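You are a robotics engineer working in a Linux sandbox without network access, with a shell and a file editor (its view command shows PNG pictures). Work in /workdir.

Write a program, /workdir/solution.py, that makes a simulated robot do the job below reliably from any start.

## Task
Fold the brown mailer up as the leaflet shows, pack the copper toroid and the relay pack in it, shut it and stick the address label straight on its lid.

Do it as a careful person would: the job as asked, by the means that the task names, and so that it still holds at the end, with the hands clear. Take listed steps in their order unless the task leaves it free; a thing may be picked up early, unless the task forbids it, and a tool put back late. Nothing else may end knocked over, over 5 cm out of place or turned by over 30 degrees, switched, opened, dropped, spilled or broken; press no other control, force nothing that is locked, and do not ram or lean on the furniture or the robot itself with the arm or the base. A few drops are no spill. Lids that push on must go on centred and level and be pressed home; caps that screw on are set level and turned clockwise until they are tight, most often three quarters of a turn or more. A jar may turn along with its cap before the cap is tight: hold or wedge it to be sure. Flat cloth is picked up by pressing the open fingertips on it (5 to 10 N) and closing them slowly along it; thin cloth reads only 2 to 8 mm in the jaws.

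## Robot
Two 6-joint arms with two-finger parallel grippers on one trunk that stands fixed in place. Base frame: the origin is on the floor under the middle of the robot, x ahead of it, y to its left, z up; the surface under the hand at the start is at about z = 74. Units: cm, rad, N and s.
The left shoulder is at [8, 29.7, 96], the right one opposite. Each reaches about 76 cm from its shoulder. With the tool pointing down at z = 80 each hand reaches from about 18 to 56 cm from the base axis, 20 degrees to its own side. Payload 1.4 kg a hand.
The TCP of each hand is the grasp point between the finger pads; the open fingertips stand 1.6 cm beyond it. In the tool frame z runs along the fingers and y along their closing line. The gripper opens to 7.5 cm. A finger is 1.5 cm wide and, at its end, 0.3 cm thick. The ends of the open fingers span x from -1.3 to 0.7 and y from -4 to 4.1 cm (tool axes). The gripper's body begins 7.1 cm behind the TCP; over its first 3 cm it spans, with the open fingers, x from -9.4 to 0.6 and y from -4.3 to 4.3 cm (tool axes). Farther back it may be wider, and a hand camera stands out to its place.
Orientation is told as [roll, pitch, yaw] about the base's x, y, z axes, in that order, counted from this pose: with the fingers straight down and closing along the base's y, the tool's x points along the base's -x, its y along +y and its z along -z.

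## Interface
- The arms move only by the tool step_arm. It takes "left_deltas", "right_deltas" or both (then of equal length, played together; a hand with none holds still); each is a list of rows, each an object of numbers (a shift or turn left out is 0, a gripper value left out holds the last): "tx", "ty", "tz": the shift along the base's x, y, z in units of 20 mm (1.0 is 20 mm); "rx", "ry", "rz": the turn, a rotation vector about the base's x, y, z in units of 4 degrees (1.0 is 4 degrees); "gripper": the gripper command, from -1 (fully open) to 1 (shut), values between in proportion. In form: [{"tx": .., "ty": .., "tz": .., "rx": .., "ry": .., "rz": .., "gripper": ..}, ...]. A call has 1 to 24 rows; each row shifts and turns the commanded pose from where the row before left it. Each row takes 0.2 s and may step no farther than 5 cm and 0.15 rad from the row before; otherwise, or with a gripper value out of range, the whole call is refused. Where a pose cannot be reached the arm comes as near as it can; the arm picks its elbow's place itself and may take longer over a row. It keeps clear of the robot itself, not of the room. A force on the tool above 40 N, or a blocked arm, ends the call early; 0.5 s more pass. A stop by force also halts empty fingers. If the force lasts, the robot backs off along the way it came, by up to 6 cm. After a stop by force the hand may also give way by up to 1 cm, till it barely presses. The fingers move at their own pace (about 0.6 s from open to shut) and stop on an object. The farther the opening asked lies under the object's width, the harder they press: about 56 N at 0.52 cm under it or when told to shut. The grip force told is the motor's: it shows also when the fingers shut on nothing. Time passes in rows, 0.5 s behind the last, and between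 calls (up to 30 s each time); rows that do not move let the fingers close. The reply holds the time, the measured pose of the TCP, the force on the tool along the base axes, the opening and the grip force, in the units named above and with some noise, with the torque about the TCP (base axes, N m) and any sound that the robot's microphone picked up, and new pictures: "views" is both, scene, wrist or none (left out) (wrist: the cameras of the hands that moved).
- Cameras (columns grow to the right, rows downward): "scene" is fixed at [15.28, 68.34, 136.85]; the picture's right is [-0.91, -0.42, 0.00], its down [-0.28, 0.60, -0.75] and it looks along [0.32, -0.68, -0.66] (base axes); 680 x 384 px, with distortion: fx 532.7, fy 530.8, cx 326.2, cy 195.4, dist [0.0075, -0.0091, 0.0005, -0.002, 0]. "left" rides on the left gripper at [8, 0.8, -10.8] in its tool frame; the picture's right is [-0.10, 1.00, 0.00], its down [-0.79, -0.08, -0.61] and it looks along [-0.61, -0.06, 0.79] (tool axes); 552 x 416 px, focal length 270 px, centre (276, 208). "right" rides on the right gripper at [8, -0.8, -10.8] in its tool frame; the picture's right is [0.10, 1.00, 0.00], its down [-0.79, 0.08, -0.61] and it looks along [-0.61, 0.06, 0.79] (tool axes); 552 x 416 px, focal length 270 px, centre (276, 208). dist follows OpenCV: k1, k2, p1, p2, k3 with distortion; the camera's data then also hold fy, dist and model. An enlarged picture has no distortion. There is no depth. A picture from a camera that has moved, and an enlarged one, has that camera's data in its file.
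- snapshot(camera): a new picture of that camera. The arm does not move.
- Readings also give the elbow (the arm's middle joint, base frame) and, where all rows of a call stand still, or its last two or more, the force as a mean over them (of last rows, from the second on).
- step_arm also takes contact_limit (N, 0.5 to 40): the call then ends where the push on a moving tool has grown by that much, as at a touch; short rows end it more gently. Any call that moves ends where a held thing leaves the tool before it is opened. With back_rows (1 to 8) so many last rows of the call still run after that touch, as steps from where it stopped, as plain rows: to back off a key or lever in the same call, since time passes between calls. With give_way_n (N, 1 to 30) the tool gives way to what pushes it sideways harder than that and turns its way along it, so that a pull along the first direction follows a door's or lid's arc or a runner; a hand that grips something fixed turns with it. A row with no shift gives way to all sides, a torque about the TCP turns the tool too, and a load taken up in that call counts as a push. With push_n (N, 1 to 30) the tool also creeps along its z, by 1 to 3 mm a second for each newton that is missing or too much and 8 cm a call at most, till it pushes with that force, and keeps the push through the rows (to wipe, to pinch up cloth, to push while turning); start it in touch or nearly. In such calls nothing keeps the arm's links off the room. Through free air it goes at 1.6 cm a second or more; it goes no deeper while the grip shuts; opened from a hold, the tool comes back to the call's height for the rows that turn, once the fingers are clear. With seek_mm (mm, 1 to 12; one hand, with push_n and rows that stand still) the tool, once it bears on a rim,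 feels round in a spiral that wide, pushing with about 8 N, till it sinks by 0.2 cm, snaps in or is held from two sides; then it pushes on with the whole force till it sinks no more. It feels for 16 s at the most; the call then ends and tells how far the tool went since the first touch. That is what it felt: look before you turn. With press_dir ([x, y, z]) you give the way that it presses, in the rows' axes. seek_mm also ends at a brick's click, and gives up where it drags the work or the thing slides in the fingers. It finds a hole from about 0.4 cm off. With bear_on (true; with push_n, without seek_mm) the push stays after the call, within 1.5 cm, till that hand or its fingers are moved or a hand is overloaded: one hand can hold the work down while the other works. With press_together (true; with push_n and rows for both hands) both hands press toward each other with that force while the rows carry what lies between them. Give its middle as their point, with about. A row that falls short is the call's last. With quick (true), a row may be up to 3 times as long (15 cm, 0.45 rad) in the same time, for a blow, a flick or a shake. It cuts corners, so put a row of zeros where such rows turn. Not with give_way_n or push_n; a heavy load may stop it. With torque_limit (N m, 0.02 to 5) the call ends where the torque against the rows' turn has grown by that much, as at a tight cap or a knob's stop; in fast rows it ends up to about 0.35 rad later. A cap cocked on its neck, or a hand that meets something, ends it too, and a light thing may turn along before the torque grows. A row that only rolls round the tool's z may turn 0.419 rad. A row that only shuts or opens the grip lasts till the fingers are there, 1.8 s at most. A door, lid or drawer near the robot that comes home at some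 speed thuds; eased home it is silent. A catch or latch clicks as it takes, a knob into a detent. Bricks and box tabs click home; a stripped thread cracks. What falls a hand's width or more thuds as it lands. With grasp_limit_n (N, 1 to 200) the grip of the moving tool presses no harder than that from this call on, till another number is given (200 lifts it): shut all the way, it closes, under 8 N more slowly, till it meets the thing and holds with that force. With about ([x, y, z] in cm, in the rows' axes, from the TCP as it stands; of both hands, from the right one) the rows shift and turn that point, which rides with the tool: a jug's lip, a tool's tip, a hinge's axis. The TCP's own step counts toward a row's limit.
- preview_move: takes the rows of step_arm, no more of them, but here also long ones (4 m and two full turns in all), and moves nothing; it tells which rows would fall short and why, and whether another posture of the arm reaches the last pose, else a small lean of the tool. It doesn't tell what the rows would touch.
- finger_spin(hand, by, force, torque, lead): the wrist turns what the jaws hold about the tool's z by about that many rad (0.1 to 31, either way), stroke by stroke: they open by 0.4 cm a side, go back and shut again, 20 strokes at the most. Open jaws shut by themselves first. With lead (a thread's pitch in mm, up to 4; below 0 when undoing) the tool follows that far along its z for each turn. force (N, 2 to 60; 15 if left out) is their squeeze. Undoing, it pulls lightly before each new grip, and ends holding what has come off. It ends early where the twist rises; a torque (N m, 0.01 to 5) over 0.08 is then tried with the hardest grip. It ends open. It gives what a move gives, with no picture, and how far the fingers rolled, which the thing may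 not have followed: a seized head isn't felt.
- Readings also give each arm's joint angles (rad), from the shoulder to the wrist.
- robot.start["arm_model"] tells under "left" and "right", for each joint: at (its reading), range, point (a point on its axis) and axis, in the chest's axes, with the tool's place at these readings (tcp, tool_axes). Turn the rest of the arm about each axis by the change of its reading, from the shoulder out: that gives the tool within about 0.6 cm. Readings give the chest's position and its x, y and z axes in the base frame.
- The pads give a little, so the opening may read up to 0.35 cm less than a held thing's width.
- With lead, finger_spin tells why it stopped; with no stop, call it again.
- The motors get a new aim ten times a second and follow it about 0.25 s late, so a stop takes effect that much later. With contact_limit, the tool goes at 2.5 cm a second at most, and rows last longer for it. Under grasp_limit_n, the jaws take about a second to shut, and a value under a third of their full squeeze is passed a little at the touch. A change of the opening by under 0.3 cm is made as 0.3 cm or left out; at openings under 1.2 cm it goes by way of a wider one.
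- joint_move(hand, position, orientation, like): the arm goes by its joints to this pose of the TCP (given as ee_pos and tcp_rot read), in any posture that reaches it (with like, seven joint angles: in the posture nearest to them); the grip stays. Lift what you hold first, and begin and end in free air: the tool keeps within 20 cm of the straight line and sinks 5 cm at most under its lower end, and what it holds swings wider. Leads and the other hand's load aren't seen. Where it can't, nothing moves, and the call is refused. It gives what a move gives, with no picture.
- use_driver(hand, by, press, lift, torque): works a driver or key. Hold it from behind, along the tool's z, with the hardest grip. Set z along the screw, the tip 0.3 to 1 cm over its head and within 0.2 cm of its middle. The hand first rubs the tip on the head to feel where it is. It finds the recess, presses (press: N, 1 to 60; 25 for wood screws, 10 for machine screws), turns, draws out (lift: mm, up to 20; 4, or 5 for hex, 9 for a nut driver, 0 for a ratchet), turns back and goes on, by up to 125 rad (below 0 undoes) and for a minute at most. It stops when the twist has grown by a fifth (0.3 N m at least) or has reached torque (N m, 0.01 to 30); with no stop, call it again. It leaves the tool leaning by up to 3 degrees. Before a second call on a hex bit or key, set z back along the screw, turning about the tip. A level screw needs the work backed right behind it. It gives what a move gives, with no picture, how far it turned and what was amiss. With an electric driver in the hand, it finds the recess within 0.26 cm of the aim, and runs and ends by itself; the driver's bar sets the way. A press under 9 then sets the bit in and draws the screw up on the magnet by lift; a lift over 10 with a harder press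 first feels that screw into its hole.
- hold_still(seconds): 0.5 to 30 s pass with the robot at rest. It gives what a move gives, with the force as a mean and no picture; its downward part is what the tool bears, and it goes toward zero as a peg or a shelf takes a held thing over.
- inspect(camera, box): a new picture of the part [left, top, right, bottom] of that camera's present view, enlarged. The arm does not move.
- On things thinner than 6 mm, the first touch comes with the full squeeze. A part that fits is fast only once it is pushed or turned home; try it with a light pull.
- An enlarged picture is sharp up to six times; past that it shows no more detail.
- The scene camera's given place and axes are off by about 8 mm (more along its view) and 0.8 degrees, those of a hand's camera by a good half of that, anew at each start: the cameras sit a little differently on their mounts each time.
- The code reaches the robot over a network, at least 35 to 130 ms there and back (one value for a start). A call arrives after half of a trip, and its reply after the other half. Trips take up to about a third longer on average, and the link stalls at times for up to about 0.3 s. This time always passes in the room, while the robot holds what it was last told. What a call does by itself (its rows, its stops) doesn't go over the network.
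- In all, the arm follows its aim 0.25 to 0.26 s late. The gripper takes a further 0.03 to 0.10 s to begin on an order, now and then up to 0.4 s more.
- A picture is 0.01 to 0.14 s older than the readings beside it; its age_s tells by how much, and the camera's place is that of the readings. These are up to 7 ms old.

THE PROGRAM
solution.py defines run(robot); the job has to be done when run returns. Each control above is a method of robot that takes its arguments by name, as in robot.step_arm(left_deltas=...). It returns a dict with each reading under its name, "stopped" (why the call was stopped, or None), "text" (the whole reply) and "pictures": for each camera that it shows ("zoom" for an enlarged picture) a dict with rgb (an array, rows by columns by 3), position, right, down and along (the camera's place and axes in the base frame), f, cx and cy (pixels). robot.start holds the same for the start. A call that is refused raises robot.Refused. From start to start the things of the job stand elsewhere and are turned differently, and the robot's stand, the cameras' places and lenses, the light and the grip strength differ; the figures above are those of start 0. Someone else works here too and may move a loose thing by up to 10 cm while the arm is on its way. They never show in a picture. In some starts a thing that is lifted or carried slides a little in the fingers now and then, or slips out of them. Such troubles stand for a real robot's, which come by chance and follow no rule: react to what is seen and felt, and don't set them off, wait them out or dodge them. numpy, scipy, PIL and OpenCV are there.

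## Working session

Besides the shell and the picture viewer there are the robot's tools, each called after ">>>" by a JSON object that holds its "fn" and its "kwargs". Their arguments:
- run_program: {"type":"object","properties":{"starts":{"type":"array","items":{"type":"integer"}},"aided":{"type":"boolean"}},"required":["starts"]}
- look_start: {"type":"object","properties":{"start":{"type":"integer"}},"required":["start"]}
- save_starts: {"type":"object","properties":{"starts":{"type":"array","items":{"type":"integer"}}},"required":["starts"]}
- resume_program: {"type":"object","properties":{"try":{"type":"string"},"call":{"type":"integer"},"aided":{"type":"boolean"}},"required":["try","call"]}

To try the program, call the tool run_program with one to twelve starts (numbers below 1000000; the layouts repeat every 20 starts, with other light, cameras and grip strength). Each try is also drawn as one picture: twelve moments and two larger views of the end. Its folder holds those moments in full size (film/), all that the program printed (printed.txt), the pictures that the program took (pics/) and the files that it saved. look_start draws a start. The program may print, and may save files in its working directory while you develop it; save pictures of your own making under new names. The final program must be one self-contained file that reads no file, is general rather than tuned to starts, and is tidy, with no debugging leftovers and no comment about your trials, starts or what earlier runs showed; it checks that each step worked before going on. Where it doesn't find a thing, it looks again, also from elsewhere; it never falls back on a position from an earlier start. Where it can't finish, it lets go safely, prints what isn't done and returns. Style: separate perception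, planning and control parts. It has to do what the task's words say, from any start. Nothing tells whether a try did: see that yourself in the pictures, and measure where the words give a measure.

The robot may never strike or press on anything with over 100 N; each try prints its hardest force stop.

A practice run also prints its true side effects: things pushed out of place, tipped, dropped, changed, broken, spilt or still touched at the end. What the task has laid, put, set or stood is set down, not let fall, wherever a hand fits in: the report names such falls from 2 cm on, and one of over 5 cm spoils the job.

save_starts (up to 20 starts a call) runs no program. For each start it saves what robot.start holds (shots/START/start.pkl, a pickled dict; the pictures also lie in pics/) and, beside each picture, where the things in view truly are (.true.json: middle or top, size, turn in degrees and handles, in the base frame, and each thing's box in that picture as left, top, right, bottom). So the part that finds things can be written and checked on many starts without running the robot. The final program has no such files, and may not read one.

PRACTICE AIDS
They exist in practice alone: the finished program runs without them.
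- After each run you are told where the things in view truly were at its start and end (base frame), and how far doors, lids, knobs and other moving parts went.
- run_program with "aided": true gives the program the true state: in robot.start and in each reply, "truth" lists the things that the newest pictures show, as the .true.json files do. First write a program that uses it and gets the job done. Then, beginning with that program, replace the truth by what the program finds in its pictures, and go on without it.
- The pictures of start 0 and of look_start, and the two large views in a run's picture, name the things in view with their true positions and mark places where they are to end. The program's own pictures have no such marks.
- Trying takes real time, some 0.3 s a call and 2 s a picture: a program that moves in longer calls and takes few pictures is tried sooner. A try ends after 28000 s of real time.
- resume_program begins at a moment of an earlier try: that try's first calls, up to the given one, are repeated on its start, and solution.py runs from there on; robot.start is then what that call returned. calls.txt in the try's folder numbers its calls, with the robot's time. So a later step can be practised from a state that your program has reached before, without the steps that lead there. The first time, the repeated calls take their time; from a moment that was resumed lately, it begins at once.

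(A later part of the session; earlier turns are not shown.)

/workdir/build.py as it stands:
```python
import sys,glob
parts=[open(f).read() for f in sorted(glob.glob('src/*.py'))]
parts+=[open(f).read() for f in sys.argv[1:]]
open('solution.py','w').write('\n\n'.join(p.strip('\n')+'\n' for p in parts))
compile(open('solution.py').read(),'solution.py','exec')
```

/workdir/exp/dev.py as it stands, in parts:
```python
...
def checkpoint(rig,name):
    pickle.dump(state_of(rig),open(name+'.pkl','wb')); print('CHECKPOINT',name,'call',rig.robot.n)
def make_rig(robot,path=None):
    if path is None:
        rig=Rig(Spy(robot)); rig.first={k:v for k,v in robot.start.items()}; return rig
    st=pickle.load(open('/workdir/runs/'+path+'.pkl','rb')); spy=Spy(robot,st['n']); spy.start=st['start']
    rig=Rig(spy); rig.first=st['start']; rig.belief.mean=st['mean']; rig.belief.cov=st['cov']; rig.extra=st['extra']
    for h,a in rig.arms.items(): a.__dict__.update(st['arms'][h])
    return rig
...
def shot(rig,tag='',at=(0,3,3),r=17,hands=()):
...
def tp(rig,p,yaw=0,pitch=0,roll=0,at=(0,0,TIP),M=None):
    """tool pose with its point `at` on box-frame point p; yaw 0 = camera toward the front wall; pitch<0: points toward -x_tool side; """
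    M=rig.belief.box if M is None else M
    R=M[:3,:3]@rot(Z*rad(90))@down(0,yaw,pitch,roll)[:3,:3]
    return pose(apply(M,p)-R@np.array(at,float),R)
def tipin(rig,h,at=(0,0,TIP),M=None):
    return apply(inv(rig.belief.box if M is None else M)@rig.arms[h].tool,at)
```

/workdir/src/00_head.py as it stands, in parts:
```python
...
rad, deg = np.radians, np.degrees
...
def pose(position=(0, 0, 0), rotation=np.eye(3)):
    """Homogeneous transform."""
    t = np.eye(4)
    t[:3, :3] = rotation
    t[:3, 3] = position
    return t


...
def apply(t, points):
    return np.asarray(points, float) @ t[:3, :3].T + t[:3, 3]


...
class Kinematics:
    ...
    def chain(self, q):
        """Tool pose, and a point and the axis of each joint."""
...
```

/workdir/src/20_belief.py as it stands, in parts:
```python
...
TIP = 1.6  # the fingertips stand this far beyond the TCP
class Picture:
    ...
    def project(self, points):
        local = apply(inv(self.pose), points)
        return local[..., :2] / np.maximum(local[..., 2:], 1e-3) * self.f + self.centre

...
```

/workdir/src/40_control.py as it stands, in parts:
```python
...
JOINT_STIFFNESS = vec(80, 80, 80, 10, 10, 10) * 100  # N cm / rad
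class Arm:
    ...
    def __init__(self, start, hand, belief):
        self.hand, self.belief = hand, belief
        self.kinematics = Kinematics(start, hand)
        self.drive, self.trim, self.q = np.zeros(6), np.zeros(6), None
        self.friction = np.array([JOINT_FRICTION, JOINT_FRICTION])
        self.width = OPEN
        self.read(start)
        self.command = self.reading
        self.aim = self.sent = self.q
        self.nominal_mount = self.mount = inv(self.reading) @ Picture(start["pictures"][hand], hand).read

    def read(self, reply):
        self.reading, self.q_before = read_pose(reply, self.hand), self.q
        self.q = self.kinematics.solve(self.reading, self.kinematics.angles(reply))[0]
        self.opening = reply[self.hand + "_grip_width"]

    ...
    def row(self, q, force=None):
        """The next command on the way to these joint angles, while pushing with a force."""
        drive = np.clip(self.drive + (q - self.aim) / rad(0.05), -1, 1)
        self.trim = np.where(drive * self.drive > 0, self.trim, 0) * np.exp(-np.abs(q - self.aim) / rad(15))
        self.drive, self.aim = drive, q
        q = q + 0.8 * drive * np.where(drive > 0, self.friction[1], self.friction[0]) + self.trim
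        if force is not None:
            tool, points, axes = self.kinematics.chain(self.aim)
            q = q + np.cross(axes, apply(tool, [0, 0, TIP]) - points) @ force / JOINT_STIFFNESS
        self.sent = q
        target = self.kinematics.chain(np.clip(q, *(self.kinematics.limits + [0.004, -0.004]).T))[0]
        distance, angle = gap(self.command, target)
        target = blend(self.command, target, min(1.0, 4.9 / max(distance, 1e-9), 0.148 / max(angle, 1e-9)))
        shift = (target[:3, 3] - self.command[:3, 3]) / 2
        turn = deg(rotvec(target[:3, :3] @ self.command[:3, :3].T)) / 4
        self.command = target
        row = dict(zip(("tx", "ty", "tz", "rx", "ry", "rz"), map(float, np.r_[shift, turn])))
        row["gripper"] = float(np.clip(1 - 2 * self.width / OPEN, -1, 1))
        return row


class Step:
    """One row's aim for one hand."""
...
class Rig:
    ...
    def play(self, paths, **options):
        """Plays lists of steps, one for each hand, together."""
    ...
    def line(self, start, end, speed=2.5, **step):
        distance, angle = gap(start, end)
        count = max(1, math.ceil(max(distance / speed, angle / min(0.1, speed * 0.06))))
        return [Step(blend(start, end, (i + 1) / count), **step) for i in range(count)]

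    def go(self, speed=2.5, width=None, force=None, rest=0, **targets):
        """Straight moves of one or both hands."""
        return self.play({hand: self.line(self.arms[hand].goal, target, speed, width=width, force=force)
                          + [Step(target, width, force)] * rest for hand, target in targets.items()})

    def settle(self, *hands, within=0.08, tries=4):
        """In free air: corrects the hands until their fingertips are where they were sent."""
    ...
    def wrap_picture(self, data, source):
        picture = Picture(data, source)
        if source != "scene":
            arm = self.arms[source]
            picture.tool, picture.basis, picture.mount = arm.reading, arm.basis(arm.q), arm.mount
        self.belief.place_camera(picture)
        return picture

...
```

View /workdir/v/a.jpg

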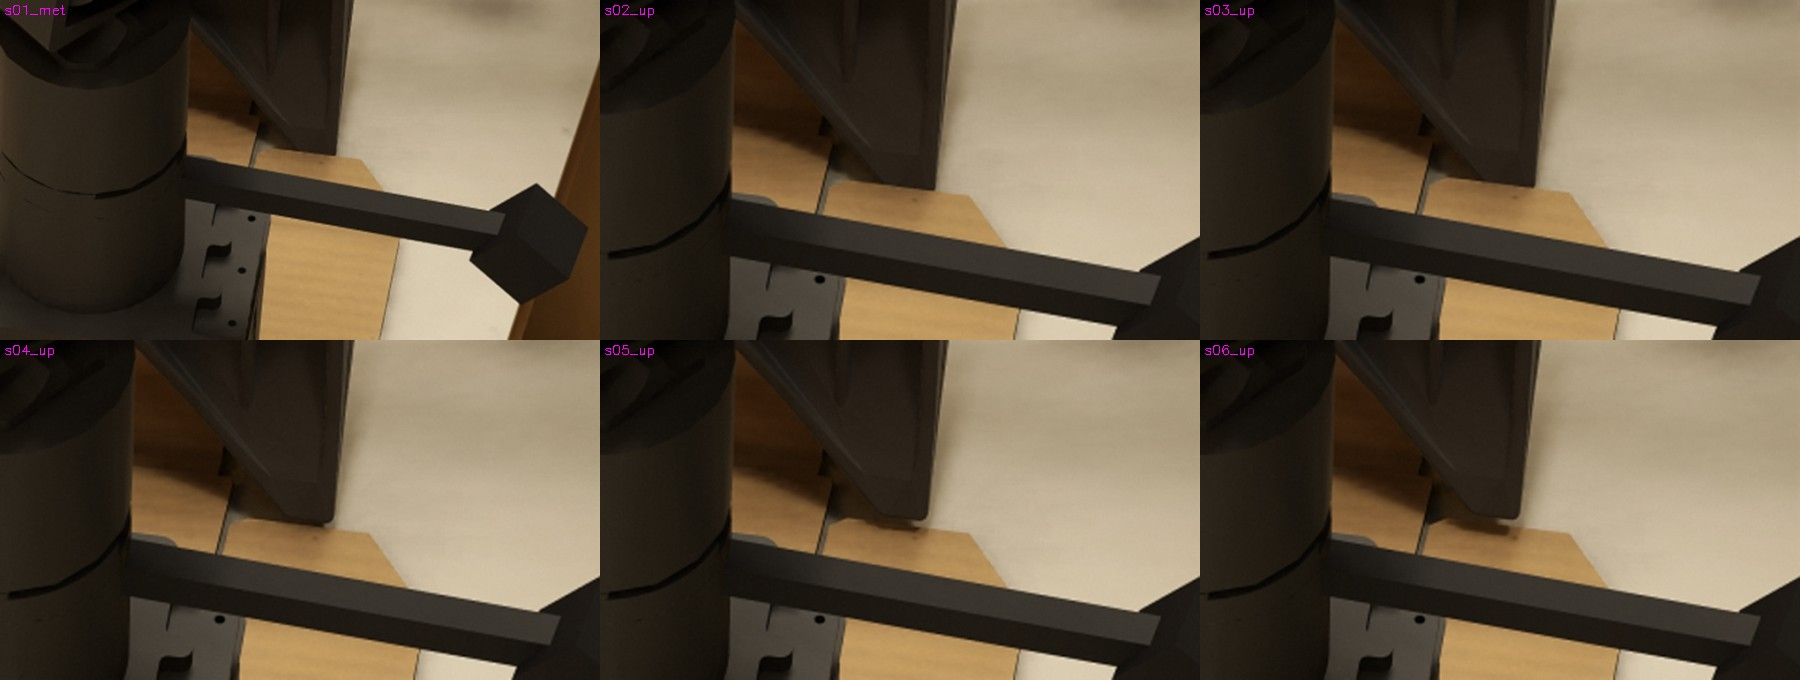

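```bash
cd /workdir && python3 - <<'EOF'
s=open('src/40_control.py').read()
old=s[s.index("        drive = np.clip(self.drive + (q - self.aim)"):s.index("        self.sent = q")]
new='''        lead = np.zeros(6)
        if force is not None:
            tool, points, axes = self.kinematics.chain(q)
            lead = np.cross(axes, apply(tool, [0, 0, TIP]) - points) @ force / JOINT_STIFFNESS
        drive = np.clip(self.drive + (q - self.aim + 0.2 * (lead - self.lead)) / rad(0.05), -1, 1)
        self.trim = np.where(drive * self.drive > 0, self.trim, 0) * np.exp(-np.abs(q - self.aim) / rad(15))
        self.drive, self.aim, self.lead = drive, q, lead
        q = q + 0.8 * drive * np.where(drive > 0, self.friction[1], self.friction[0]) + self.trim + lead
'''
s=s.replace(old,new).replace("self.drive, self.trim, self.q = np.zeros(6), np.zeros(6), None","self.drive, self.trim, self.lead, self.q = np.zeros(6), np.zeros(6), np.zeros(6), None")
open('src/40_control.py','w').write(s)
EOF
cat > exp/e12.py <<'EOF'
def run(robot):
    rig=make_rig(robot,'011_start14/cal'); B=rig.belief.box; M=B[:3,:3]; U=M[:,0]
    L=lambda u,z:tp(rig,[u,-6.8,z],0,0,-15)
    T=lambda u,z:tp(rig,[u,-6.8,z],0,0,15)
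    rig.go(width=0,left=L(-5,1.2),right=T(13.25,1.2),rest=1); rig.settle('left','right')
    rig.go(speed=.5,left=L(-5,.15),right=T(13.25,0))
    rig.play({'left':[Step(L(-5,.15),force=-Z*f) for f in (5,10,15)],'right':[Step(T(13.25,0),force=-Z*f) for f in (2,4,6)]}); print(tipin(rig,'left'),tipin(rig,'right'))
    rig.play({'left':[Step(L(-5+.4*s,.15),force=-Z*15+U*9*s) for s in (.25,.5,.75,1,1,1)],'right':[Step(T(13.25,0),force=-Z*6-U*5*s) for s in (.25,.5,.75,1)]}); print(tipin(rig,'left'),tipin(rig,'right'))
    A=(9,-7,2); shot(rig,'met',A,7)
    def P(th):
        a=rad(th); return T(8.8+4.16*np.cos(a)+.3,4.16*np.sin(a)-1.0*np.clip((th-25)/35,0,1))
    F=lambda t:6*np.clip((65-t)/30,0,1)
    for ts in np.arange(0,60,3).reshape(-1,4):
        rig.play({'right':[Step(P(t),force=-F(t)*(U*np.cos(rad(t))+Z*np.sin(rad(t)))) for t in ts],'left':[Step(L(-4.7,.15),force=-Z*15+U*F(t)) for t in ts]}); print(ts,tipin(rig,'left'),tipin(rig,'right'),deg(rig.arms['right'].sent-rig.arms['right'].q));  shot(rig,'up',(12,-7,1),4)
    checkpoint(rig,'f45'); lo=56
    if rig.robot.truth['right front ear']['now']<20: return
    def Q(th):
        a=rad(th); return T(8.8+3*np.cos(a)+.35*np.sin(a),3*np.sin(a)-.3*np.cos(a))
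    for hi in (60,90,110,130,150,170):
        rig.play({'right':[Step(Q(t)) for t in range(lo,hi+1,8)]+[Step(Q(hi))]}); shot(rig,'at%d'%hi,A,7)
        lo=max(hi-90,10)
        rig.play({'right':[Step(Q(t)) for t in range(hi,lo-1,-10)]}); shot(rig,'back%d'%lo,A,7)
    checkpoint(rig,'f150')
    for i in range(3):
        rig.robot.hold_still(seconds=10); shot(rig,'wait',A,7)
EOF
python3 build.py exp/dev.py exp/e12.py
```

```text
(no output)
```

>>> {"fn": "resume_program", "kwargs": {"try": "011_start14", "call": 32, "aided": true}}

```text
start 14: the program ran to its end; ended at 76 s after 19 calls; force stops 0; side effects: order front is still touched; picture: runs/022_start14/film.png
truly, at the start (base frame, cm): brown mailer middle [38.2, 2.4, 74.1], turned -85.0 degrees; copper toroid middle [48.5, 26.3, 74.8], turned 20.0 degrees; brown mailer inside top [38.6, 2.4, 74.3], turned -85.0 degrees; relay pack middle [32.5, 27.2, 74.8], turned -124.0 degrees; address label middle [57.9, -29.0, 81.6], turned -109.0 degrees; brown mailer left wall top middle [36.9, 17.1, 74.1], turned to -0.0 degrees (shut 90.0, open 0.0); brown mailer left inner wall middle [36.7, 20.1, 74.1], turned to -0.0 degrees (shut 90.0, open 0.0); brown mailer left outer wall middle [37.2, 14.0, 74.1], turned to -0.0 degrees (shut 90.0, open 0.0); brown mailer right front ear middle [32.0, -8.7, 74.1], turned to -0.0 degrees (shut 90.0, open 0.0); brown mailer left front ear middle [30.2, 12.1, 74.1], turned to -0.0 degrees (shut 90.0, open 0.0); brown mailer front wall middle [31.0, 1.7, 74.1], turned to 0.0 degrees (shut 90.0, open 0.0); brown mailer left back ear middle [44.5, 13.4, 74.1], turned to 0.0 degrees (shut 90.0, open 0.0); brown mailer right outer wall middle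 [39.3, -9.2, 74.1], turned to -0.0 degrees (shut 90.0, open 0.0); brown mailer right wall top middle [39.5, -12.4, 74.1], turned to -0.0 degrees (shut 90.0, open 0.0); brown mailer right inner wall middle [39.8, -15.4, 74.1], turned to -0.0 degrees (shut 90.0, open 0.0); brown mailer left lid wing middle [51.8, 13.3, 74.1], turned to 0.0 degrees (shut 90.0, open 0.0)
truly, at the end (base frame, cm): brown mailer middle [38.3, 2.2, 74.2], turned -85.0 degrees; copper toroid middle [48.5, 26.3, 74.8], turned 20.0 degrees; brown mailer inside top [38.7, 2.3, 74.3], turned -85.0 degrees; relay pack middle [32.5, 27.2, 74.8], turned -124.0 degrees; address label middle [57.9, -29.0, 81.6], turned -109.0 degrees; brown mailer right front ear middle [32.0, -8.8, 74.2], turned to 0.5 degrees (shut 90.0, open 0.0); brown mailer left front ear middle [30.2, 12.0, 74.2], turned to 0.1 degrees (shut 90.0, open 0.0); brown mailer front wall middle [31.0, 1.6, 74.1], turned to 0.0 degrees (shut 90.0, open 0.0); brown mailer right outer wall middle [39.3, -9.4, 74.2], turned to -0.0 degrees (shut 90.0, open 0.0); brown mailer right wall top middle [39.6, -12.5, 74.2], turned to -0.0 degrees (shut 90.0, open 0.0); brown mailer left outer wall middle [37.2, 13.8, 74.2], turned to 0.0 degrees (shut 90.0, open 0.0); brown mailer right inner wall middle [39.9, -15.5, 74.2], turned to -0.0 degrees (shut 90.0, open 0.0); brown mailer left wall top middle [36.9, 17.0, 74.2], turned to -0.0 degrees (shut 90.0, open 0.0); brown mailer left inner wall middle [36.7, 20.0, 74.2], turned to -0.0 degrees (shut 90.0, open 0.0); brown mailer right back ear middle [46.4, -7.5, 74.2], turned to 0.0 degrees (shut 90.0, open 0.0); brown mailer left back ear middle [44.5, 13.3, 74.2], turned to 0.0 degrees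 (shut 90.0, open 0.0)
truly, parts that move: brown mailer left wall top turns from 90 (shut) to 0 (open) degrees: -0 at the start, -0 to -0 on the way, -0 at the end; brown mailer left inner wall turns from 90 (shut) to 0 (open) degrees: -0 at the start, -0 to -0 on the way, -0 at the end; brown mailer left outer wall turns from 90 (shut) to 0 (open) degrees: -0 at the start, -0 to -0 on the way, 0 at the end; brown mailer right front ear turns from 90 (shut) to 0 (open) degrees: -0 at the start, -0 to 0.5 on the way, 0.5 at the end; brown mailer left front ear turns from 90 (shut) to 0 (open) degrees: -0 at the start, -0 to 0.1 on the way, 0.1 at the end; brown mailer front wall turns from 90 (shut) to 0 (open) degrees: 0 at the start, 0 to 0 on the way, 0 at the end; brown mailer left back ear turns from 90 (shut) to 0 (open) degrees: 0 at the start, 0 to 0 on the way, 0 at the end; brown mailer right outer wall turns from 90 (shut) to 0 (open) degrees: -0 at the start, -0 to -0 on the way, -0 at the end
[-5.08 -7.    0.16] [13.31 -6.67  0.01]
[-4.64 -6.86  0.27] [13.01 -6.79  0.06]
1 met [38.3, 2.3, 74.2] -85.0 0 
[0 3 6 9] [-4.72 -7.    0.25] [12.93 -6.77  0.18] [ 1.   -1.87 -1.05 -0.9  -4.07  1.95]
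2 up [38.3, 2.2, 74.2] -85.0 0 
[12 15 18 21] [-4.71 -7.    0.25] [11.74 -6.62  1.23] [ 0.51 -1.82 -0.39 -0.28 -1.33  1.26]
3 up [38.3, 2.2, 74.2] -85.0 0 
[24 27 30 33] [-4.72 -7.    0.24] [11.21 -6.59  1.74] [ 0.47 -1.35 -0.79  0.87  0.05  0.74]
4 up [38.3, 2.2, 74.2] -85.0 0 
[36 39 42 45] [-4.77 -6.99  0.18] [11.49 -6.93  1.74] [ 0.56 -1.42 -1.2   1.43  0.83  0.71]
5 up [38.3, 2.2, 74.2] -85.0 0 
[48 51 54 57] [-4.91 -6.94  0.17] [11.57 -7.2   1.88] [ 0.47 -1.03 -1.03  0.9   0.69  0.72]
6 up [38.3, 2.2, 74.2] -85.0 0 
CHECKPOINT f45 call 51
```

```bash
cd /workdir && cat > exp/e13.py <<'EOF'
def run(robot):
    rig=make_rig(robot,'011_start14/cal'); B=rig.belief.box; M=B[:3,:3]; U=M[:,0]; V=-6.8; a=rig.arms['right']
    for w,lean,f in [(7.5,6,3),(7.5,20,3),(7.5,35,3),(0,0,3),(0,30,3),(0,-12,3)]:
        m=rig.robot.truth['brown mailer']; du=np.dot(np.array(m['centre'])-B[:3,3],U); E=12.66+du
        at=(0,-w/2,TIP) if w else (0,.28,TIP)
        L=lambda u,z:tp(rig,[u,V,z],0,0,-20)
        T=lambda u,z:tp(rig,[u,V,z+(.28*np.sin(rad(lean)) if w else .56*np.sin(rad(max(lean,0))))],0,0,lean,at=at)
        rig.play({'left':rig.line(rig.arms['left'].goal,L(-7,1.2),width=0),'right':rig.line(a.goal,T(E+.25,1.2),width=w)}); rig.settle('left','right')
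        rig.go(speed=.5,left=L(-7,.15),right=T(E+.25,0))
        rig.play({'left':[Step(L(-7,.15),force=-Z*f) for f in (5,10,15)],'right':[Step(T(E+.25,0),force=-Z*f) for f in (2,4,6)]}); t0=tipin(rig,'right',at)
        rig.play({'left':[Step(L(-7+.4*s,.15),force=-Z*15+U*9*s) for s in (.25,.5,.75,1,1,1)],'right':[Step(T(E+.25,0),force=-Z*6-U*f*s) for s in (.25,.5,.75,1)]}); print('TRY',w,lean,f,t0,tipin(rig,'right',at))
        for zs in ([(0,4),(0,2),(0,0),(.1,0),(.2,0),(.3,0),(.4,0)],[(.55,0),(.7,0),(.85,0),(1,0),(1.2,0)]):
            rig.play({'right':[Step(T(E+.25-z*z/8,z),force=-U*f-Z*n) for z,n in zs],'left':[Step(L(-6.7,.15),force=-Z*15+U*f)]}); print(tipin(rig,'right',at),deg(a.sent-a.q)[4].round(1),end=' ');  shot(rig,'up',(12,-7,1),4)
        if rig.robot.truth['right front ear']['now']>8: checkpoint(rig,'up%d_%d'%(w,lean))
        rig.go(speed=1,right=T(E+1.5,1.5)); rig.go(speed=1,left=L(-7,1.2)); shot(rig,'free',(12,-7,1),4)
        if rig.robot.truth['right front ear']['now']>2: 
            V0=T(E-1.2,2.5); rig.go(right=V0); rig.go(speed=1,right=T(E-1.2,0)); rig.go(right=V0); shot(rig,'flattened',(12,-7,1),4)
EOF
python3 build.py exp/dev.py exp/e13.py
```

```text
(no output)
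```

>>> {"fn": "resume_program", "kwargs": {"try": "011_start14", "call": 32, "aided": true}}

```text
start 14: the program ran to its end; ended at 153 s after 90 calls; force stops 0; side effects: none; picture: runs/023_start14/film.png
truly, at the start (base frame, cm): brown mailer middle [38.2, 2.4, 74.1], turned -85.0 degrees; copper toroid middle [48.5, 26.3, 74.8], turned 20.0 degrees; brown mailer inside top [38.6, 2.4, 74.3], turned -85.0 degrees; relay pack middle [32.5, 27.2, 74.8], turned -124.0 degrees; address label middle [57.9, -29.0, 81.6], turned -109.0 degrees; brown mailer left wall top middle [36.9, 17.1, 74.1], turned to -0.0 degrees (shut 90.0, open 0.0); brown mailer left inner wall middle [36.7, 20.1, 74.1], turned to -0.0 degrees (shut 90.0, open 0.0); brown mailer left outer wall middle [37.2, 14.0, 74.1], turned to -0.0 degrees (shut 90.0, open 0.0); brown mailer right front ear middle [32.0, -8.7, 74.1], turned to -0.0 degrees (shut 90.0, open 0.0); brown mailer left front ear middle [30.2, 12.1, 74.1], turned to -0.0 degrees (shut 90.0, open 0.0); brown mailer front wall middle [31.0, 1.7, 74.1], turned to 0.0 degrees (shut 90.0, open 0.0); brown mailer left back ear middle [44.5, 13.4, 74.1], turned to 0.0 degrees (shut 90.0, open 0.0); brown mailer right outer wall middle [39.3, -9.2, 74.1], turned to -0.0 degrees (shut 90.0, open 0.0); brown mailer right wall top middle [39.5, -12.4, 74.1], turned to -0.0 degrees (shut 90.0, open 0.0); brown mailer right inner wall middle [39.8, -15.4, 74.1], turned to -0.0 degrees (shut 90.0, open 0.0); brown mailer left lid wing middle [51.8, 13.3, 74.1], turned to 0.0 degrees (shut 90.0, open 0.0)
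truly, at the end (base frame, cm): brown mailer middle [38.3, 2.1, 74.2], turned -84.0 degrees; copper toroid middle [48.5, 26.3, 74.8], turned 20.0 degrees; brown mailer inside top [38.7, 2.1, 74.3], turned -84.0 degrees; relay pack middle [32.5, 27.2, 74.8], turned -124.0 degrees; address label middle [57.9, -29.0, 81.6], turned -109.0 degrees; brown mailer left front ear middle [30.1, 11.7, 74.2], turned to 0.1 degrees (shut 90.0, open 0.0); brown mailer right front ear middle [32.1, -9.0, 74.2], turned to 0.1 degrees (shut 90.0, open 0.0); brown mailer right wall top middle [39.7, -12.6, 74.2], turned to -0.0 degrees (shut 90.0, open 0.0); brown mailer right outer wall middle [39.4, -9.5, 74.2], turned to 0.2 degrees (shut 90.0, open 0.0); brown mailer left outer wall middle [37.1, 13.7, 74.2], turned to 0.0 degrees (shut 90.0, open 0.0); brown mailer right inner wall middle [40.0, -15.7, 74.2], turned to -0.0 degrees (shut 90.0, open 0.0); brown mailer front wall middle [31.0, 1.3, 74.2], turned to 0.0 degrees (shut 90.0, open 0.0); brown mailer left wall top middle [36.8, 16.8, 74.2], turned to -0.0 degrees (shut 90.0, open 0.0); brown mailer left inner wall middle [36.5, 19.8, 74.2], turned to -0.0 degrees (shut 90.0, open 0.0); brown mailer left back ear middle [44.4, 13.2, 74.2], turned to 0.0 degrees (shut 90.0, open 0.0); brown mailer right back ear middle [46.5, -7.6, 74.2], turned to -0.0 degrees (shut 90.0, open 0.0)
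truly, parts that move: brown mailer left wall top turns from 90 (shut) to 0 (open) degrees: -0 at the start, -0 to -0 on the way, -0 at the end; brown mailer left inner wall turns from 90 (shut) to 0 (open) degrees: -0 at the start, -0 to -0 on the way, -0 at the end; brown mailer left outer wall turns from 90 (shut) to 0 (open) degrees: -0 at the start, -0 to -0 on the way, 0 at the end; brown mailer right front ear turns from 90 (shut) to 0 (open) degrees: -0 at the start, -0 to 10.5 on the way, 0.1 at the end; brown mailer left front ear turns from 90 (shut) to 0 (open) degrees: -0 at the start, -0 to 0.1 on the way, 0.1 at the end; brown mailer front wall turns from 90 (shut) to 0 (open) degrees: 0 at the start, 0 to 0 on the way, 0 at the end; brown mailer left back ear turns from 90 (shut) to 0 (open) degrees: 0 at the start, 0 to 0 on the way, 0 at the end; brown mailer right outer wall turns from 90 (shut) to 0 (open) degrees: -0 at the start, -0 to 0.2 on the way, 0.2 at the end
TRY 7.5 6 3 [12.94 -6.72 -0.  ] [12.77 -6.78  0.02]
[12.6  -6.81  0.12] -3.3 1 up [38.3, 2.3, 74.2] -85.0 0 
[12.7  -6.72  0.65] -3.0 2 up [38.3, 2.2, 74.2] -85.0 0 rfe=7
3 free [38.3, 2.3, 74.2] -85.0 0 
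TRY 7.5 20 3 [13.08 -6.83  0.06] [12.91 -6.88  0.13]
[12.79 -6.92  0.33] -3.7 4 up [38.3, 2.2, 74.2] -85.0 0 rfe=1
[12.02 -6.94  1.27] -1.1 5 up [38.3, 2.2, 74.2] -85.0 0 
6 free [38.2, 2.2, 74.2] -85.0 0 
TRY 7.5 35 3 [13.17 -6.61  0.07] [13.03 -6.64  0.16]
[12.43 -6.79  0.89] -1.7 7 up [38.2, 2.2, 74.2] -85.0 0 
[12.01 -6.87  1.45] 0.5 8 up [38.2, 2.2, 74.2] -85.0 0 
9 free [38.2, 2.2, 74.2] -85.0 0 
TRY 0 0 3 [12.98 -6.77  0.01] [12.81 -6.76  0.01]
[12.68 -6.87  0.11] -3.5 10 up [38.2, 2.2, 74.2] -85.0 0 rfe=0
[12.71 -6.81  0.88] -3.1 11 up [38.2, 2.2, 74.2] -85.0 0 rfe=9
CHECKPOINT up0_0 call 89
12 free [38.2, 2.2, 74.2] -85.0 0 
TRY 0 30 3 [13.22 -6.81  0.13] [13.07 -6.82  0.25]
[12.45 -7.    0.98] -1.7 13 up [38.3, 2.1, 74.2] -84.0 0 
[11.98 -6.94  1.73] 0.4 14 up [38.3, 2.1, 74.2] -84.0 0 
15 free [38.3, 2.1, 74.2] -84.0 0 
TRY 0 -12 3 [13.1  -7.   -0.04] [12.97 -6.98 -0.02]
[12.89 -7.06  0.16] -1.6 16 up [38.3, 2.1, 74.2] -84.0 0 rfe=1
[12.9  -7.03  0.83] -2.1 17 up [38.3, 2.1, 74.2] -84.0 0 rfe=10
CHECKPOINT up0_-12 call 119
18 free [38.3, 2.1, 74.2] -84.0 0
```

```bash
cd /workdir
cat > exp/e14.py <<'EOF'
def run(robot):
    rig=make_rig(robot,'011_start14/cal'); B=rig.belief.box; M=B[:3,:3]; U=M[:,0]; V=-6.8; a=rig.arms['right']; f=3; E=12.66
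    at=(0,.28,TIP)
    L=lambda u,z:tp(rig,[u,V,z],0,0,-20)
    T=lambda u,z,lean=-3:tp(rig,[u,V,z],0,0,lean,at=at)
    rig.go(width=0,left=L(-7,1.2),right=T(E+.25,1.2)); rig.settle('left','right')
    rig.go(speed=.5,left=L(-7,.15),right=T(E+.25,0))
    rig.play({'left':[Step(L(-7,.15),force=-Z*f) for f in (5,10,15)],'right':[Step(T(E+.25,0),force=-Z*f) for f in (2,4,6)]})
    rig.play({'left':[Step(L(-7+.4*s,.15),force=-Z*15+U*9*s) for s in (.25,.5,.75,1,1,1)],'right':[Step(T(E+.25,0),force=-Z*6-U*f*s) for s in (.25,.5,.75,1)]})
    def P(t):
        r=rad(t); return Step(T(8.7+4.16*np.cos(r),4.16*np.sin(r),-3+np.clip(t-10,0,40)*.4),force=-f*(U*np.cos(r)+Z*np.sin(r)))
    rig.play({'right':[Step(T(E+.25,0),force=-U*f-Z*n) for n in (4,2,0)]+[P(t) for t in (1.5,3,4.5,6,8,10,13,16,20)],'left':[Step(L(-6.7,.15),force=-Z*15+U*f)]}); A=(10,-7,2); print(tipin(rig,'right',at)); shot(rig,'20',A,5)
    rig.play({'right':[P(t) for t in range(24,57,4)]}); print(tipin(rig,'right',at)); shot(rig,'56',A,5)
    checkpoint(rig,'f56'); lo=60
    if rig.robot.truth['right front ear']['now']<20: return
    rig.play({'right':[Step(T(8.7+4.16*np.cos(rad(56))-.5*s,3.45-1.5*s,13),force=-f*(1-s)*U) for s in (.2,.4,.6,.8,1)]}); print(tipin(rig,'right',at)); shot(rig,'slide',A,5)
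    def Q(th):
        r=rad(th); return T(8.7+2.8*np.cos(r)+.1,2.8*np.sin(r)-.3*np.cos(r),13)
    for hi in (60,90,110,130,150,170):
        rig.play({'right':[Step(Q(t)) for t in range(lo,hi+1,8)]+[Step(Q(hi))]}); shot(rig,'at%d'%hi,A,5)
        lo=max(hi-100,12)
        rig.play({'right':[Step(Q(t)) for t in range(hi,lo-1,-10)]}); shot(rig,'back%d'%lo,A,5)
    checkpoint(rig,'f150')
    for i in range(3):
        rig.robot.hold_still(seconds=10); shot(rig,'wait',A,5)
EOF
python3 build.py exp/dev.py exp/e14.py
```

```text
(no output)
```

>>> {"fn": "resume_program", "kwargs": {"try": "011_start14", "call": 32, "aided": true}}

```text
start 14: the program ran to its end; ended at 74 s after 12 calls; force stops 0; side effects: order front is still touched; picture: runs/024_start14/film.png
truly, at the start (base frame, cm): brown mailer middle [38.2, 2.4, 74.1], turned -85.0 degrees; copper toroid middle [48.5, 26.3, 74.8], turned 20.0 degrees; brown mailer inside top [38.6, 2.4, 74.3], turned -85.0 degrees; relay pack middle [32.5, 27.2, 74.8], turned -124.0 degrees; address label middle [57.9, -29.0, 81.6], turned -109.0 degrees; brown mailer left wall top middle [36.9, 17.1, 74.1], turned to -0.0 degrees (shut 90.0, open 0.0); brown mailer left inner wall middle [36.7, 20.1, 74.1], turned to -0.0 degrees (shut 90.0, open 0.0); brown mailer left outer wall middle [37.2, 14.0, 74.1], turned to -0.0 degrees (shut 90.0, open 0.0); brown mailer right front ear middle [32.0, -8.7, 74.1], turned to -0.0 degrees (shut 90.0, open 0.0); brown mailer left front ear middle [30.2, 12.1, 74.1], turned to -0.0 degrees (shut 90.0, open 0.0); brown mailer front wall middle [31.0, 1.7, 74.1], turned to 0.0 degrees (shut 90.0, open 0.0); brown mailer left back ear middle [44.5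, 13.4, 74.1], turned to 0.0 degrees (shut 90.0, open 0.0); brown mailer right outer wall middle [39.3, -9.2, 74.1], turned to -0.0 degrees (shut 90.0, open 0.0); brown mailer right wall top middle [39.5, -12.4, 74.1], turned to -0.0 degrees (shut 90.0, open 0.0); brown mailer right inner wall middle [39.8, -15.4, 74.1], turned to -0.0 degrees (shut 90.0, open 0.0); brown mailer left lid wing middle [51.8, 13.3, 74.1], turned to 0.0 degrees (shut 90.0, open 0.0)
truly, at the end (base frame, cm): brown mailer middle [38.3, 2.2, 74.2], turned -85.0 degrees; copper toroid middle [48.5, 26.3, 74.8], turned 20.0 degrees; brown mailer inside top [38.7, 2.2, 74.3], turned -85.0 degrees; relay pack middle [32.5, 27.2, 74.8], turned -124.0 degrees; address label middle [57.9, -29.0, 81.6], turned -109.0 degrees; brown mailer left front ear middle [30.2, 11.9, 74.1], turned to 0.0 degrees (shut 90.0, open 0.0); brown mailer right front ear middle [32.1, -8.9, 74.2], turned to -0.0 degrees (shut 90.0, open 0.0); brown mailer front wall middle [31.0, 1.5, 74.1], turned to 0.0 degrees (shut 90.0, open 0.0); brown mailer right outer wall middle [39.3, -9.4, 74.2], turned to 0.1 degrees (shut 90.0, open 0.0); brown mailer left outer wall middle [37.2, 13.8, 74.2], turned to 0.0 degrees (shut 90.0, open 0.0); brown mailer right wall top middle [39.6, -12.5, 74.2], turned to -0.0 degrees (shut 90.0, open 0.0); brown mailer left wall top middle [36.9, 16.9, 74.2], turned to -0.0 degrees (shut 90.0, open 0.0); brown mailer right inner wall middle [39.9, -15.6, 74.2], turned to -0.0 degrees (shut 90.0, open 0.0); brown mailer left inner wall middle [36.7, 20.0, 74.2], turned to -0.0 degrees (shut 90.0, open 0.0); brown mailer left back ear middle [44.5, 13.3, 74.2], turned to 0.0 degrees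 (shut 90.0, open 0.0); brown mailer right back ear middle [46.4, -7.6, 74.2], turned to 0.0 degrees (shut 90.0, open 0.0)
truly, parts that move: brown mailer left wall top turns from 90 (shut) to 0 (open) degrees: -0 at the start, -0 to -0 on the way, -0 at the end; brown mailer left inner wall turns from 90 (shut) to 0 (open) degrees: -0 at the start, -0 to -0 on the way, -0 at the end; brown mailer left outer wall turns from 90 (shut) to 0 (open) degrees: -0 at the start, -0 to -0 on the way, 0 at the end; brown mailer right front ear turns from 90 (shut) to 0 (open) degrees: -0 at the start, -0 to 10.2 on the way, -0 at the end; brown mailer left front ear turns from 90 (shut) to 0 (open) degrees: -0 at the start, -0 to -0 on the way, 0 at the end; brown mailer front wall turns from 90 (shut) to 0 (open) degrees: 0 at the start, 0 to 0.1 on the way, 0 at the end; brown mailer left back ear turns from 90 (shut) to 0 (open) degrees: 0 at the start, 0 to 0 on the way, 0 at the end; brown mailer right outer wall turns from 90 (shut) to 0 (open) degrees: -0 at the start, -0 to 0.1 on the way, 0.1 at the end
[12.62 -6.99  0.86]
1 20 [38.3, 2.2, 74.2] -85.0 0 rfe=10
[10.94 -6.87  2.85]
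2 56 [38.3, 2.2, 74.2] -85.0 0 
CHECKPOINT f56 call 44
```

```bash
cd /workdir && python3 - <<'EOF'
s=open('exp/dev.py').read()
s+='''
def peek(rig,at=(0,0,2),r=12):
    """true angles only"""
    if 'sc' not in rig.__dict__: rig.sc=rig.wrap_picture(rig.first['pictures']['scene'],'scene')
    c=apply(rig.belief.box,at); u=rig.sc.project(c); w=r*rig.sc.f/np.linalg.norm(c-rig.sc.pose[:3,3]); S=rig.sc.size
    rig.robot.inspect(camera='scene',box=[int(v) for v in (max(0,u[0]-w*1.4),max(0,u[1]-w*.8),min(S[0],u[0]+w*1.4),min(S[1],u[1]+w*.8))])
    return {n:t['now'] for n,t in rig.robot.fresh.items() if 'now' in t}
'''
open('exp/dev.py','w').write(s)
EOF
cat > exp/e15.py <<'EOF'
def run(robot):
    rig=make_rig(robot,'011_start14/cal'); B=rig.belief.box; M=B[:3,:3]; U=M[:,0]; V=-6.8; a=rig.arms['right']
    for w,lean,dl,f in [(0,-8,0,3),(0,-8,0,6),(0,-8,-.4,4),(7.5,3,0,5)]:
        m=rig.robot.truth['brown mailer']; du=np.dot(np.array(m['centre'])-B[:3,3],U); E=12.66+du
        at=(0,-w/2,TIP) if w else (0,.28,TIP)
        L=lambda u,z:tp(rig,[u,V,z],0,0,-25)
        T=lambda u,z,l=0:tp(rig,[u,V,z],0,0,lean+l,at=at)
        rig.play({'left':rig.line(rig.arms['left'].goal,L(-7.5,1.2),width=0),'right':rig.line(a.goal,T(E+.25,1.2),width=w)}); rig.settle('left','right')
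        rig.go(speed=.5,left=L(-7.5,.15),right=T(E+.25,0))
        rig.play({'left':[Step(L(-7.5,.15),force=-Z*f) for f in (5,10,15)],'right':[Step(T(E+.25,0),force=-Z*f) for f in (2,4,6)]})
        rig.play({'left':[Step(L(-7.5+.4*s,.15),force=-Z*15+U*9*s) for s in (.25,.5,.75,1,1,1)],'right':[Step(T(E+.25,0),force=-Z*6-U*f*s) for s in (.25,.5,.75,1)]}); print('TRY',w,lean,dl,f)
        rig.play({'right':[Step(T(E+.25,0),force=-U*f-Z*n) for n in (4,2,0)],'left':[Step(L(-7.2,.15),force=-Z*15+U*f)]})
        def P(t):
            r=rad(t); return Step(T(E+.15-4.16*(1-np.cos(r)),4.16*np.sin(r),dl*t),force=-f*(U*np.cos(r)+Z*np.sin(r)))
        for t in range(0,60,8):
            rig.play({'right':[P(t+k) for k in (2,4,6,8)]}); g=peek(rig,(10,-7,1),5).get('right front ear',-1); p=tipin(rig,'right',at)
            print('  ',t+8,g,p,'tipangle %.1f radius %.2f'%(deg(np.arctan2(p[2],p[0]-E+4.16)),np.hypot(p[2],p[0]-E+4.16)),deg(a.sent-a.q))
            if t>10 and g<t/3: break
        else:
            checkpoint(rig,'up'); shot(rig,'up',(10,-7,1),5)
            rig.go(speed=1,right=T(E+2,3.5)); shot(rig,'free',(10,-7,1),5); rig.robot.hold_still(seconds=10); shot(rig,'free',(10,-7,1),5); return
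        rig.go(speed=1,right=T(E+1.5,2.5)); rig.go(speed=1,left=L(-7.5,1.2)); shot(rig,'free',(10,-7,1),5)
EOF
python3 build.py exp/dev.py exp/e15.py
```

```text
(no output)
```

>>> {"fn": "resume_program", "kwargs": {"try": "011_start14", "call": 32, "aided": true}}

```text
start 14: the program ran to its end; ended at 112 s after 50 calls; force stops 0; side effects: order front is still touched; picture: runs/025_start14/film.png
truly, at the start (base frame, cm): brown mailer middle [38.2, 2.4, 74.1], turned -85.0 degrees; copper toroid middle [48.5, 26.3, 74.8], turned 20.0 degrees; brown mailer inside top [38.6, 2.4, 74.3], turned -85.0 degrees; relay pack middle [32.5, 27.2, 74.8], turned -124.0 degrees; address label middle [57.9, -29.0, 81.6], turned -109.0 degrees; brown mailer left wall top middle [36.9, 17.1, 74.1], turned to -0.0 degrees (shut 90.0, open 0.0); brown mailer left inner wall middle [36.7, 20.1, 74.1], turned to -0.0 degrees (shut 90.0, open 0.0); brown mailer left outer wall middle [37.2, 14.0, 74.1], turned to -0.0 degrees (shut 90.0, open 0.0); brown mailer right front ear middle [32.0, -8.7, 74.1], turned to -0.0 degrees (shut 90.0, open 0.0); brown mailer left front ear middle [30.2, 12.1, 74.1], turned to -0.0 degrees (shut 90.0, open 0.0); brown mailer front wall middle [31.0, 1.7, 74.1], turned to 0.0 degrees (shut 90.0, open 0.0); brown mailer left back ear middle [44.5, 13.4, 74.1], turned to 0.0 degrees (shut 90.0, open 0.0); brown mailer right outer wall middle [39.3, -9.2, 74.1], turned to -0.0 degrees (shut 90.0, open 0.0); brown mailer right wall top middle [39.5, -12.4, 74.1], turned to -0.0 degrees (shut 90.0, open 0.0); brown mailer right inner wall middle [39.8, -15.4, 74.1], turned to -0.0 degrees (shut 90.0, open 0.0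); brown mailer left lid wing middle [51.8, 13.3, 74.1], turned to 0.0 degrees (shut 90.0, open 0.0)
truly, at the end (base frame, cm): brown mailer middle [38.3, 2.2, 74.2], turned -85.0 degrees; copper toroid middle [48.5, 26.3, 74.8], turned 20.0 degrees; brown mailer inside top [38.7, 2.2, 74.3], turned -85.0 degrees; relay pack middle [32.5, 27.2, 74.8], turned -124.0 degrees; address label middle [57.9, -29.0, 81.6], turned -109.0 degrees; brown mailer left front ear middle [30.2, 11.9, 74.2], turned to 0.1 degrees (shut 90.0, open 0.0); brown mailer right front ear middle [32.2, -8.9, 74.7], turned to 15.7 degrees (shut 90.0, open 0.0); brown mailer left outer wall middle [37.2, 13.8, 74.2], turned to 0.0 degrees (shut 90.0, open 0.0); brown mailer right wall top middle [39.7, -12.6, 74.2], turned to -0.0 degrees (shut 90.0, open 0.0); brown mailer front wall middle [31.0, 1.5, 74.1], turned to 0.0 degrees (shut 90.0, open 0.0); brown mailer right inner wall middle [40.0, -15.6, 74.2], turned to -0.0 degrees (shut 90.0, open 0.0); brown mailer right outer wall middle [39.4, -9.4, 74.2], turned to 0.2 degrees (shut 90.0, open 0.0); brown mailer left wall top middle [36.9, 16.9, 74.2], turned to -0.0 degrees (shut 90.0, open 0.0); brown mailer left inner wall middle [36.6, 19.9, 74.2], turned to -0.0 degrees (shut 90.0, open 0.0); brown mailer left back ear middle [44.5, 13.2, 74.2], turned to 0.0 degrees (shut 90.0, open 0.0); brown mailer right back ear middle [46.5, -7.6, 74.2], turned to -0.0 degrees (shut 90.0, open 0.0)
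truly, parts that move: brown mailer left wall top turns from 90 (shut) to 0 (open) degrees: -0 at the start, -0 to -0 on the way, -0 at the end; brown mailer left inner wall turns from 90 (shut) to 0 (open) degrees: -0 at the start, -0 to -0 on the way, -0 at the end; brown mailer left outer wall turns from 90 (shut) to 0 (open) degrees: -0 at the start, -0 to -0 on the way, 0 at the end; brown mailer right front ear turns from 90 (shut) to 0 (open) degrees: -0 at the start, -0 to 40.8 on the way, 15.7 at the end; brown mailer left front ear turns from 90 (shut) to 0 (open) degrees: -0 at the start, -0 to 0.1 on the way, 0.1 at the end; brown mailer front wall turns from 90 (shut) to 0 (open) degrees: 0 at the start, 0 to 0 on the way, 0 at the end; brown mailer left back ear turns from 90 (shut) to 0 (open) degrees: 0 at the start, 0 to 0 on the way, 0 at the end; brown mailer right outer wall turns from 90 (shut) to 0 (open) degrees: -0 at the start, -0 to 0.2 on the way, 0.2 at the end
TRY 0 -8 0 3
   8 2.7 [12.68 -6.87  0.24] tipangle 3.2 radius 4.19 [ 0.68 -1.46 -1.52 -0.93 -2.95  1.36]
   16 5.3 [12.63 -6.88  0.42] tipangle 5.8 radius 4.17 [ 0.78 -2.1  -1.32 -0.72 -2.53  1.35]
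   24 11.3 [12.56 -6.88  0.88] tipangle 12.2 radius 4.17 [ 0.93 -2.11 -1.33 -0.71 -1.85  1.33]
   32 0.5 [12.14 -6.85  1.45] tipangle 21.7 radius 3.93 [ 0.76 -1.77 -1.42 -0.43 -1.07  1.  ]
1 free [38.3, 2.3, 74.2] -85.0 0 
TRY 0 -8 0 6
   8 3.4 [12.74 -6.79  0.26] tipangle 3.6 radius 4.15 [ 1.65 -1.8  -1.4  -3.52 -5.45  2.19]
   16 5.2 [12.72 -6.83  0.42] tipangle 5.8 radius 4.14 [ 1.67 -2.2  -1.41 -3.12 -4.41  2.21]
   24 11.6 [12.62 -6.82  0.85] tipangle 11.9 radius 4.12 [ 1.63 -1.85 -1.83 -2.5  -4.06  2.33]
   32 16.4 [12.53 -6.82  1.19] tipangle 16.8 radius 4.11 [ 1.66 -1.88 -1.8  -2.35 -3.99  2.  ]
   40 21.2 [12.41 -6.81  1.51] tipangle 21.6 radius 4.10 [ 1.75 -1.88 -1.78 -2.12 -3.69  2.24]
   48 28.6 [12.19 -6.83  1.98] tipangle 28.9 radius 4.11 [ 1.54 -1.82 -1.33 -2.54 -3.68  2.28]
   56 34.6 [11.97 -6.84  2.33] tipangle 34.6 radius 4.10 [ 1.47 -0.34 -1.33 -2.34 -3.52  2.26]
   64 40.8 [11.71 -6.86  2.7 ] tipangle 41.0 radius 4.12 [ 1.47  0.59 -1.28 -2.27 -3.09  2.22]
CHECKPOINT up call 77
2 up [38.3, 2.2, 74.2] -84.0 0 rfe=40
3 free [38.3, 2.2, 74.2] -84.0 0 rfe=15
4 free [38.3, 2.2, 74.2] -85.0 0 rfe=15
```

```bash
cd /workdir && cat > exp/e16.py <<'EOF'
def run(robot):
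    rig=make_rig(robot,'025_start14/up'); B=rig.belief.box; M=B[:3,:3]; U=M[:,0]; V=-6.8; a=rig.arms['right']; at=(0,.28,TIP)
    T=lambda u,z,l=20:tp(rig,[u,V,z],0,0,l,at=at)
    A=(9,-7,2)
    rig.play({'left':[Step(tp(rig,[-7.3,V,.15],0,0,-25),force=-Z*12)],'right':rig.line(a.goal,T(14.5,3,0),1)}); rig.go(speed=1,right=T(13.8,.5)); rig.settle('right'); print(peek(rig,A,5))
    rig.go(speed=.5,right=T(11.8,.7)); print(peek(rig,A,5))
    def Q(th):
        r=rad(th); return T(8.7+2.9*np.cos(r)+.1*np.sin(r),2.9*np.sin(r)-.3*np.cos(r)*(th>90),20)
    lo=20
    for hi in (60,90,110,125,140,160,180):
        rig.play({'right':[Step(Q(t)) for t in range(lo,hi+1,10)]+[Step(Q(hi))]*2}); g=peek(rig,A,5).get('right front ear'); l=deg(a.sent-a.q)
        lo=max(hi-80,10)
        rig.play({'right':[Step(Q(t)) for t in range(hi,lo-1,-10)]}); print(hi,g,peek(rig,A,5).get('right front ear'),l)
    checkpoint(rig,'f180'); shot(rig,'end',A,6)
    for i in range(3):
        rig.robot.hold_still(seconds=12); print(peek(rig,A,5).get('right front ear'))
EOF
python3 build.py exp/dev.py exp/e16.py
```

```text
(no output)
```

>>> {"fn": "resume_program", "kwargs": {"try": "025_start14", "call": 77, "aided": true}}

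```text
start 14: the program ran to its end; ended at 184 s after 43 calls; force stops 0; side effects: order front is still touched; picture: runs/026_start14/film.png
truly, at the start (base frame, cm): brown mailer middle [38.2, 2.4, 74.1], turned -85.0 degrees; copper toroid middle [48.5, 26.3, 74.8], turned 20.0 degrees; brown mailer inside top [38.6, 2.4, 74.3], turned -85.0 degrees; relay pack middle [32.5, 27.2, 74.8], turned -124.0 degrees; address label middle [57.9, -29.0, 81.6], turned -109.0 degrees; brown mailer left wall top middle [36.9, 17.1, 74.1], turned to -0.0 degrees (shut 90.0, open 0.0); brown mailer left inner wall middle [36.7, 20.1, 74.1], turned to -0.0 degrees (shut 90.0, open 0.0); brown mailer left outer wall middle [37.2, 14.0, 74.1], turned to -0.0 degrees (shut 90.0, open 0.0); brown mailer right front ear middle [32.0, -8.7, 74.1], turned to -0.0 degrees (shut 90.0, open 0.0); brown mailer left front ear middle [30.2, 12.1, 74.1], turned to -0.0 degrees (shut 90.0, open 0.0); brown mailer front wall middle [31.0, 1.7, 74.1], turned to 0.0 degrees (shut 90.0, open 0.0); brown mailer left back ear middle [44.5, 13.4, 74.1], turned to 0.0 degrees (shut 90.0, open 0.0); brown mailer right outer wall middle [39.3, -9.2, 74.1], turned to -0.0 degrees (shut 90.0, open 0.0); brown mailer right wall top middle [39.5, -12.4, 74.1], turned to -0.0 degrees (shut 90.0, open 0.0); brown mailer right inner wall middle [39.8, -15.4, 74.1], turned to -0.0 degrees (shut 90.0, open 0.0); brown mailer left lid wing middle [51.8, 13.3, 74.1], turned to 0.0 degrees (shut 90.0, open 0.0)
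truly, at the end (base frame, cm): brown mailer middle [38.2, 2.5, 74.2], turned -85.0 degrees; copper toroid middle [48.5, 26.3, 74.8], turned 20.0 degrees; brown mailer inside top [38.6, 2.6, 74.3], turned -85.0 degrees; relay pack middle [32.5, 27.2, 74.8], turned -124.0 degrees; address label middle [57.9, -29.0, 81.6], turned -109.0 degrees; brown mailer right front ear middle [31.7, -6.4, 76.1], turned to 93.4 degrees (shut 90.0, open 0.0); brown mailer left front ear middle [30.1, 12.3, 74.2], turned to 0.1 degrees (shut 90.0, open 0.0); brown mailer left outer wall middle [37.2, 14.1, 74.2], turned to 0.1 degrees (shut 90.0, open 0.0); brown mailer right outer wall middle [39.2, -9.1, 74.2], turned to 0.1 degrees (shut 90.0, open 0.0); brown mailer front wall middle [30.9, 1.9, 74.1], turned to 0.0 degrees (shut 90.0, open 0.0); brown mailer left wall top middle [36.9, 17.3, 74.2], turned to -0.0 degrees (shut 90.0, open 0.0); brown mailer right wall top middle [39.4, -12.2, 74.2], turned to -0.0 degrees (shut 90.0, open 0.0); brown mailer right inner wall middle [39.7, -15.2, 74.2], turned to -0.0 degrees (shut 90.0, open 0.0); brown mailer left inner wall middle [36.6, 20.3, 74.2], turned to -0.0 degrees (shut 90.0, open 0.0); brown mailer left back ear middle [44.4, 13.6, 74.2], turned to 0.1 degrees (shut 90.0, open 0.0); brown mailer right back ear middle [46.2, -7.3, 74.2], turned to -0.0 degrees (shut 90.0, open 0.0)
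truly, parts that move: brown mailer left wall top turns from 90 (shut) to 0 (open) degrees: -0 at the start, -0 to -0 on the way, -0 at the end; brown mailer left inner wall turns from 90 (shut) to 0 (open) degrees: -0 at the start, -0 to -0 on the way, -0 at the end; brown mailer left outer wall turns from 90 (shut) to 0 (open) degrees: -0 at the start, -0 to 0.1 on the way, 0.1 at the end; brown mailer right front ear turns from 90 (shut) to 0 (open) degrees: -0 at the start, -0 to 172 on the way, 93.4 at the end; brown mailer left front ear turns from 90 (shut) to 0 (open) degrees: -0 at the start, -0 to 0.1 on the way, 0.1 at the end; brown mailer front wall turns from 90 (shut) to 0 (open) degrees: 0 at the start, 0 to 0 on the way, 0 at the end; brown mailer left back ear turns from 90 (shut) to 0 (open) degrees: 0 at the start, 0 to 0.1 on the way, 0.1 at the end; brown mailer right outer wall turns from 90 (shut) to 0 (open) degrees: -0 at the start, -0 to 0.2 on the way, 0.1 at the end
{'left front ear': 0.1, 'right front ear': 15.7, 'right wall top': -0.0, 'right outer wall': 0.2, 'left outer wall': 0.0, 'right inner wall': -0.0, 'front wall': 0.0, 'left wall top': -0.0, 'left inner wall': -0.0, 'left back ear': 0.0, 'right back ear': -0.0}
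{'left front ear': 0.1, 'right front ear': 12.0, 'right outer wall': 0.2, 'right wall top': -0.0, 'left outer wall': 0.0, 'front wall': 0.0, 'right inner wall': -0.0, 'left wall top': -0.0, 'left inner wall': -0.0, 'left back ear': 0.0, 'right back ear': -0.0}
60 31.1 11.2 [ 1.47 -1.54 -0.91 -0.79 -2.86  1.98]
90 40.7 12.2 [ 2.01  0.79 -1.15 -2.32 -4.01  2.35]
110 75.8 45.4 [ 1.07  1.47 -0.92 -4.11 -3.25  1.68]
125 112.6 57.4 [ 0.57  0.94 -0.94 -1.68  0.14  1.  ]
140 131.4 68.3 [ 0.4   1.19 -0.82 -1.54 -0.06  0.49]
160 155.3 82.5 [ 0.4   0.92 -0.54 -1.95  0.56  0.85]
180 172.0 98.9 [ 0.36  1.6   0.09 -2.13  0.81  0.57]
CHECKPOINT f180 call 113
1 end [38.2, 2.5, 74.2] -85.0 0 rfe=98
96.0
94.3
93.4
```

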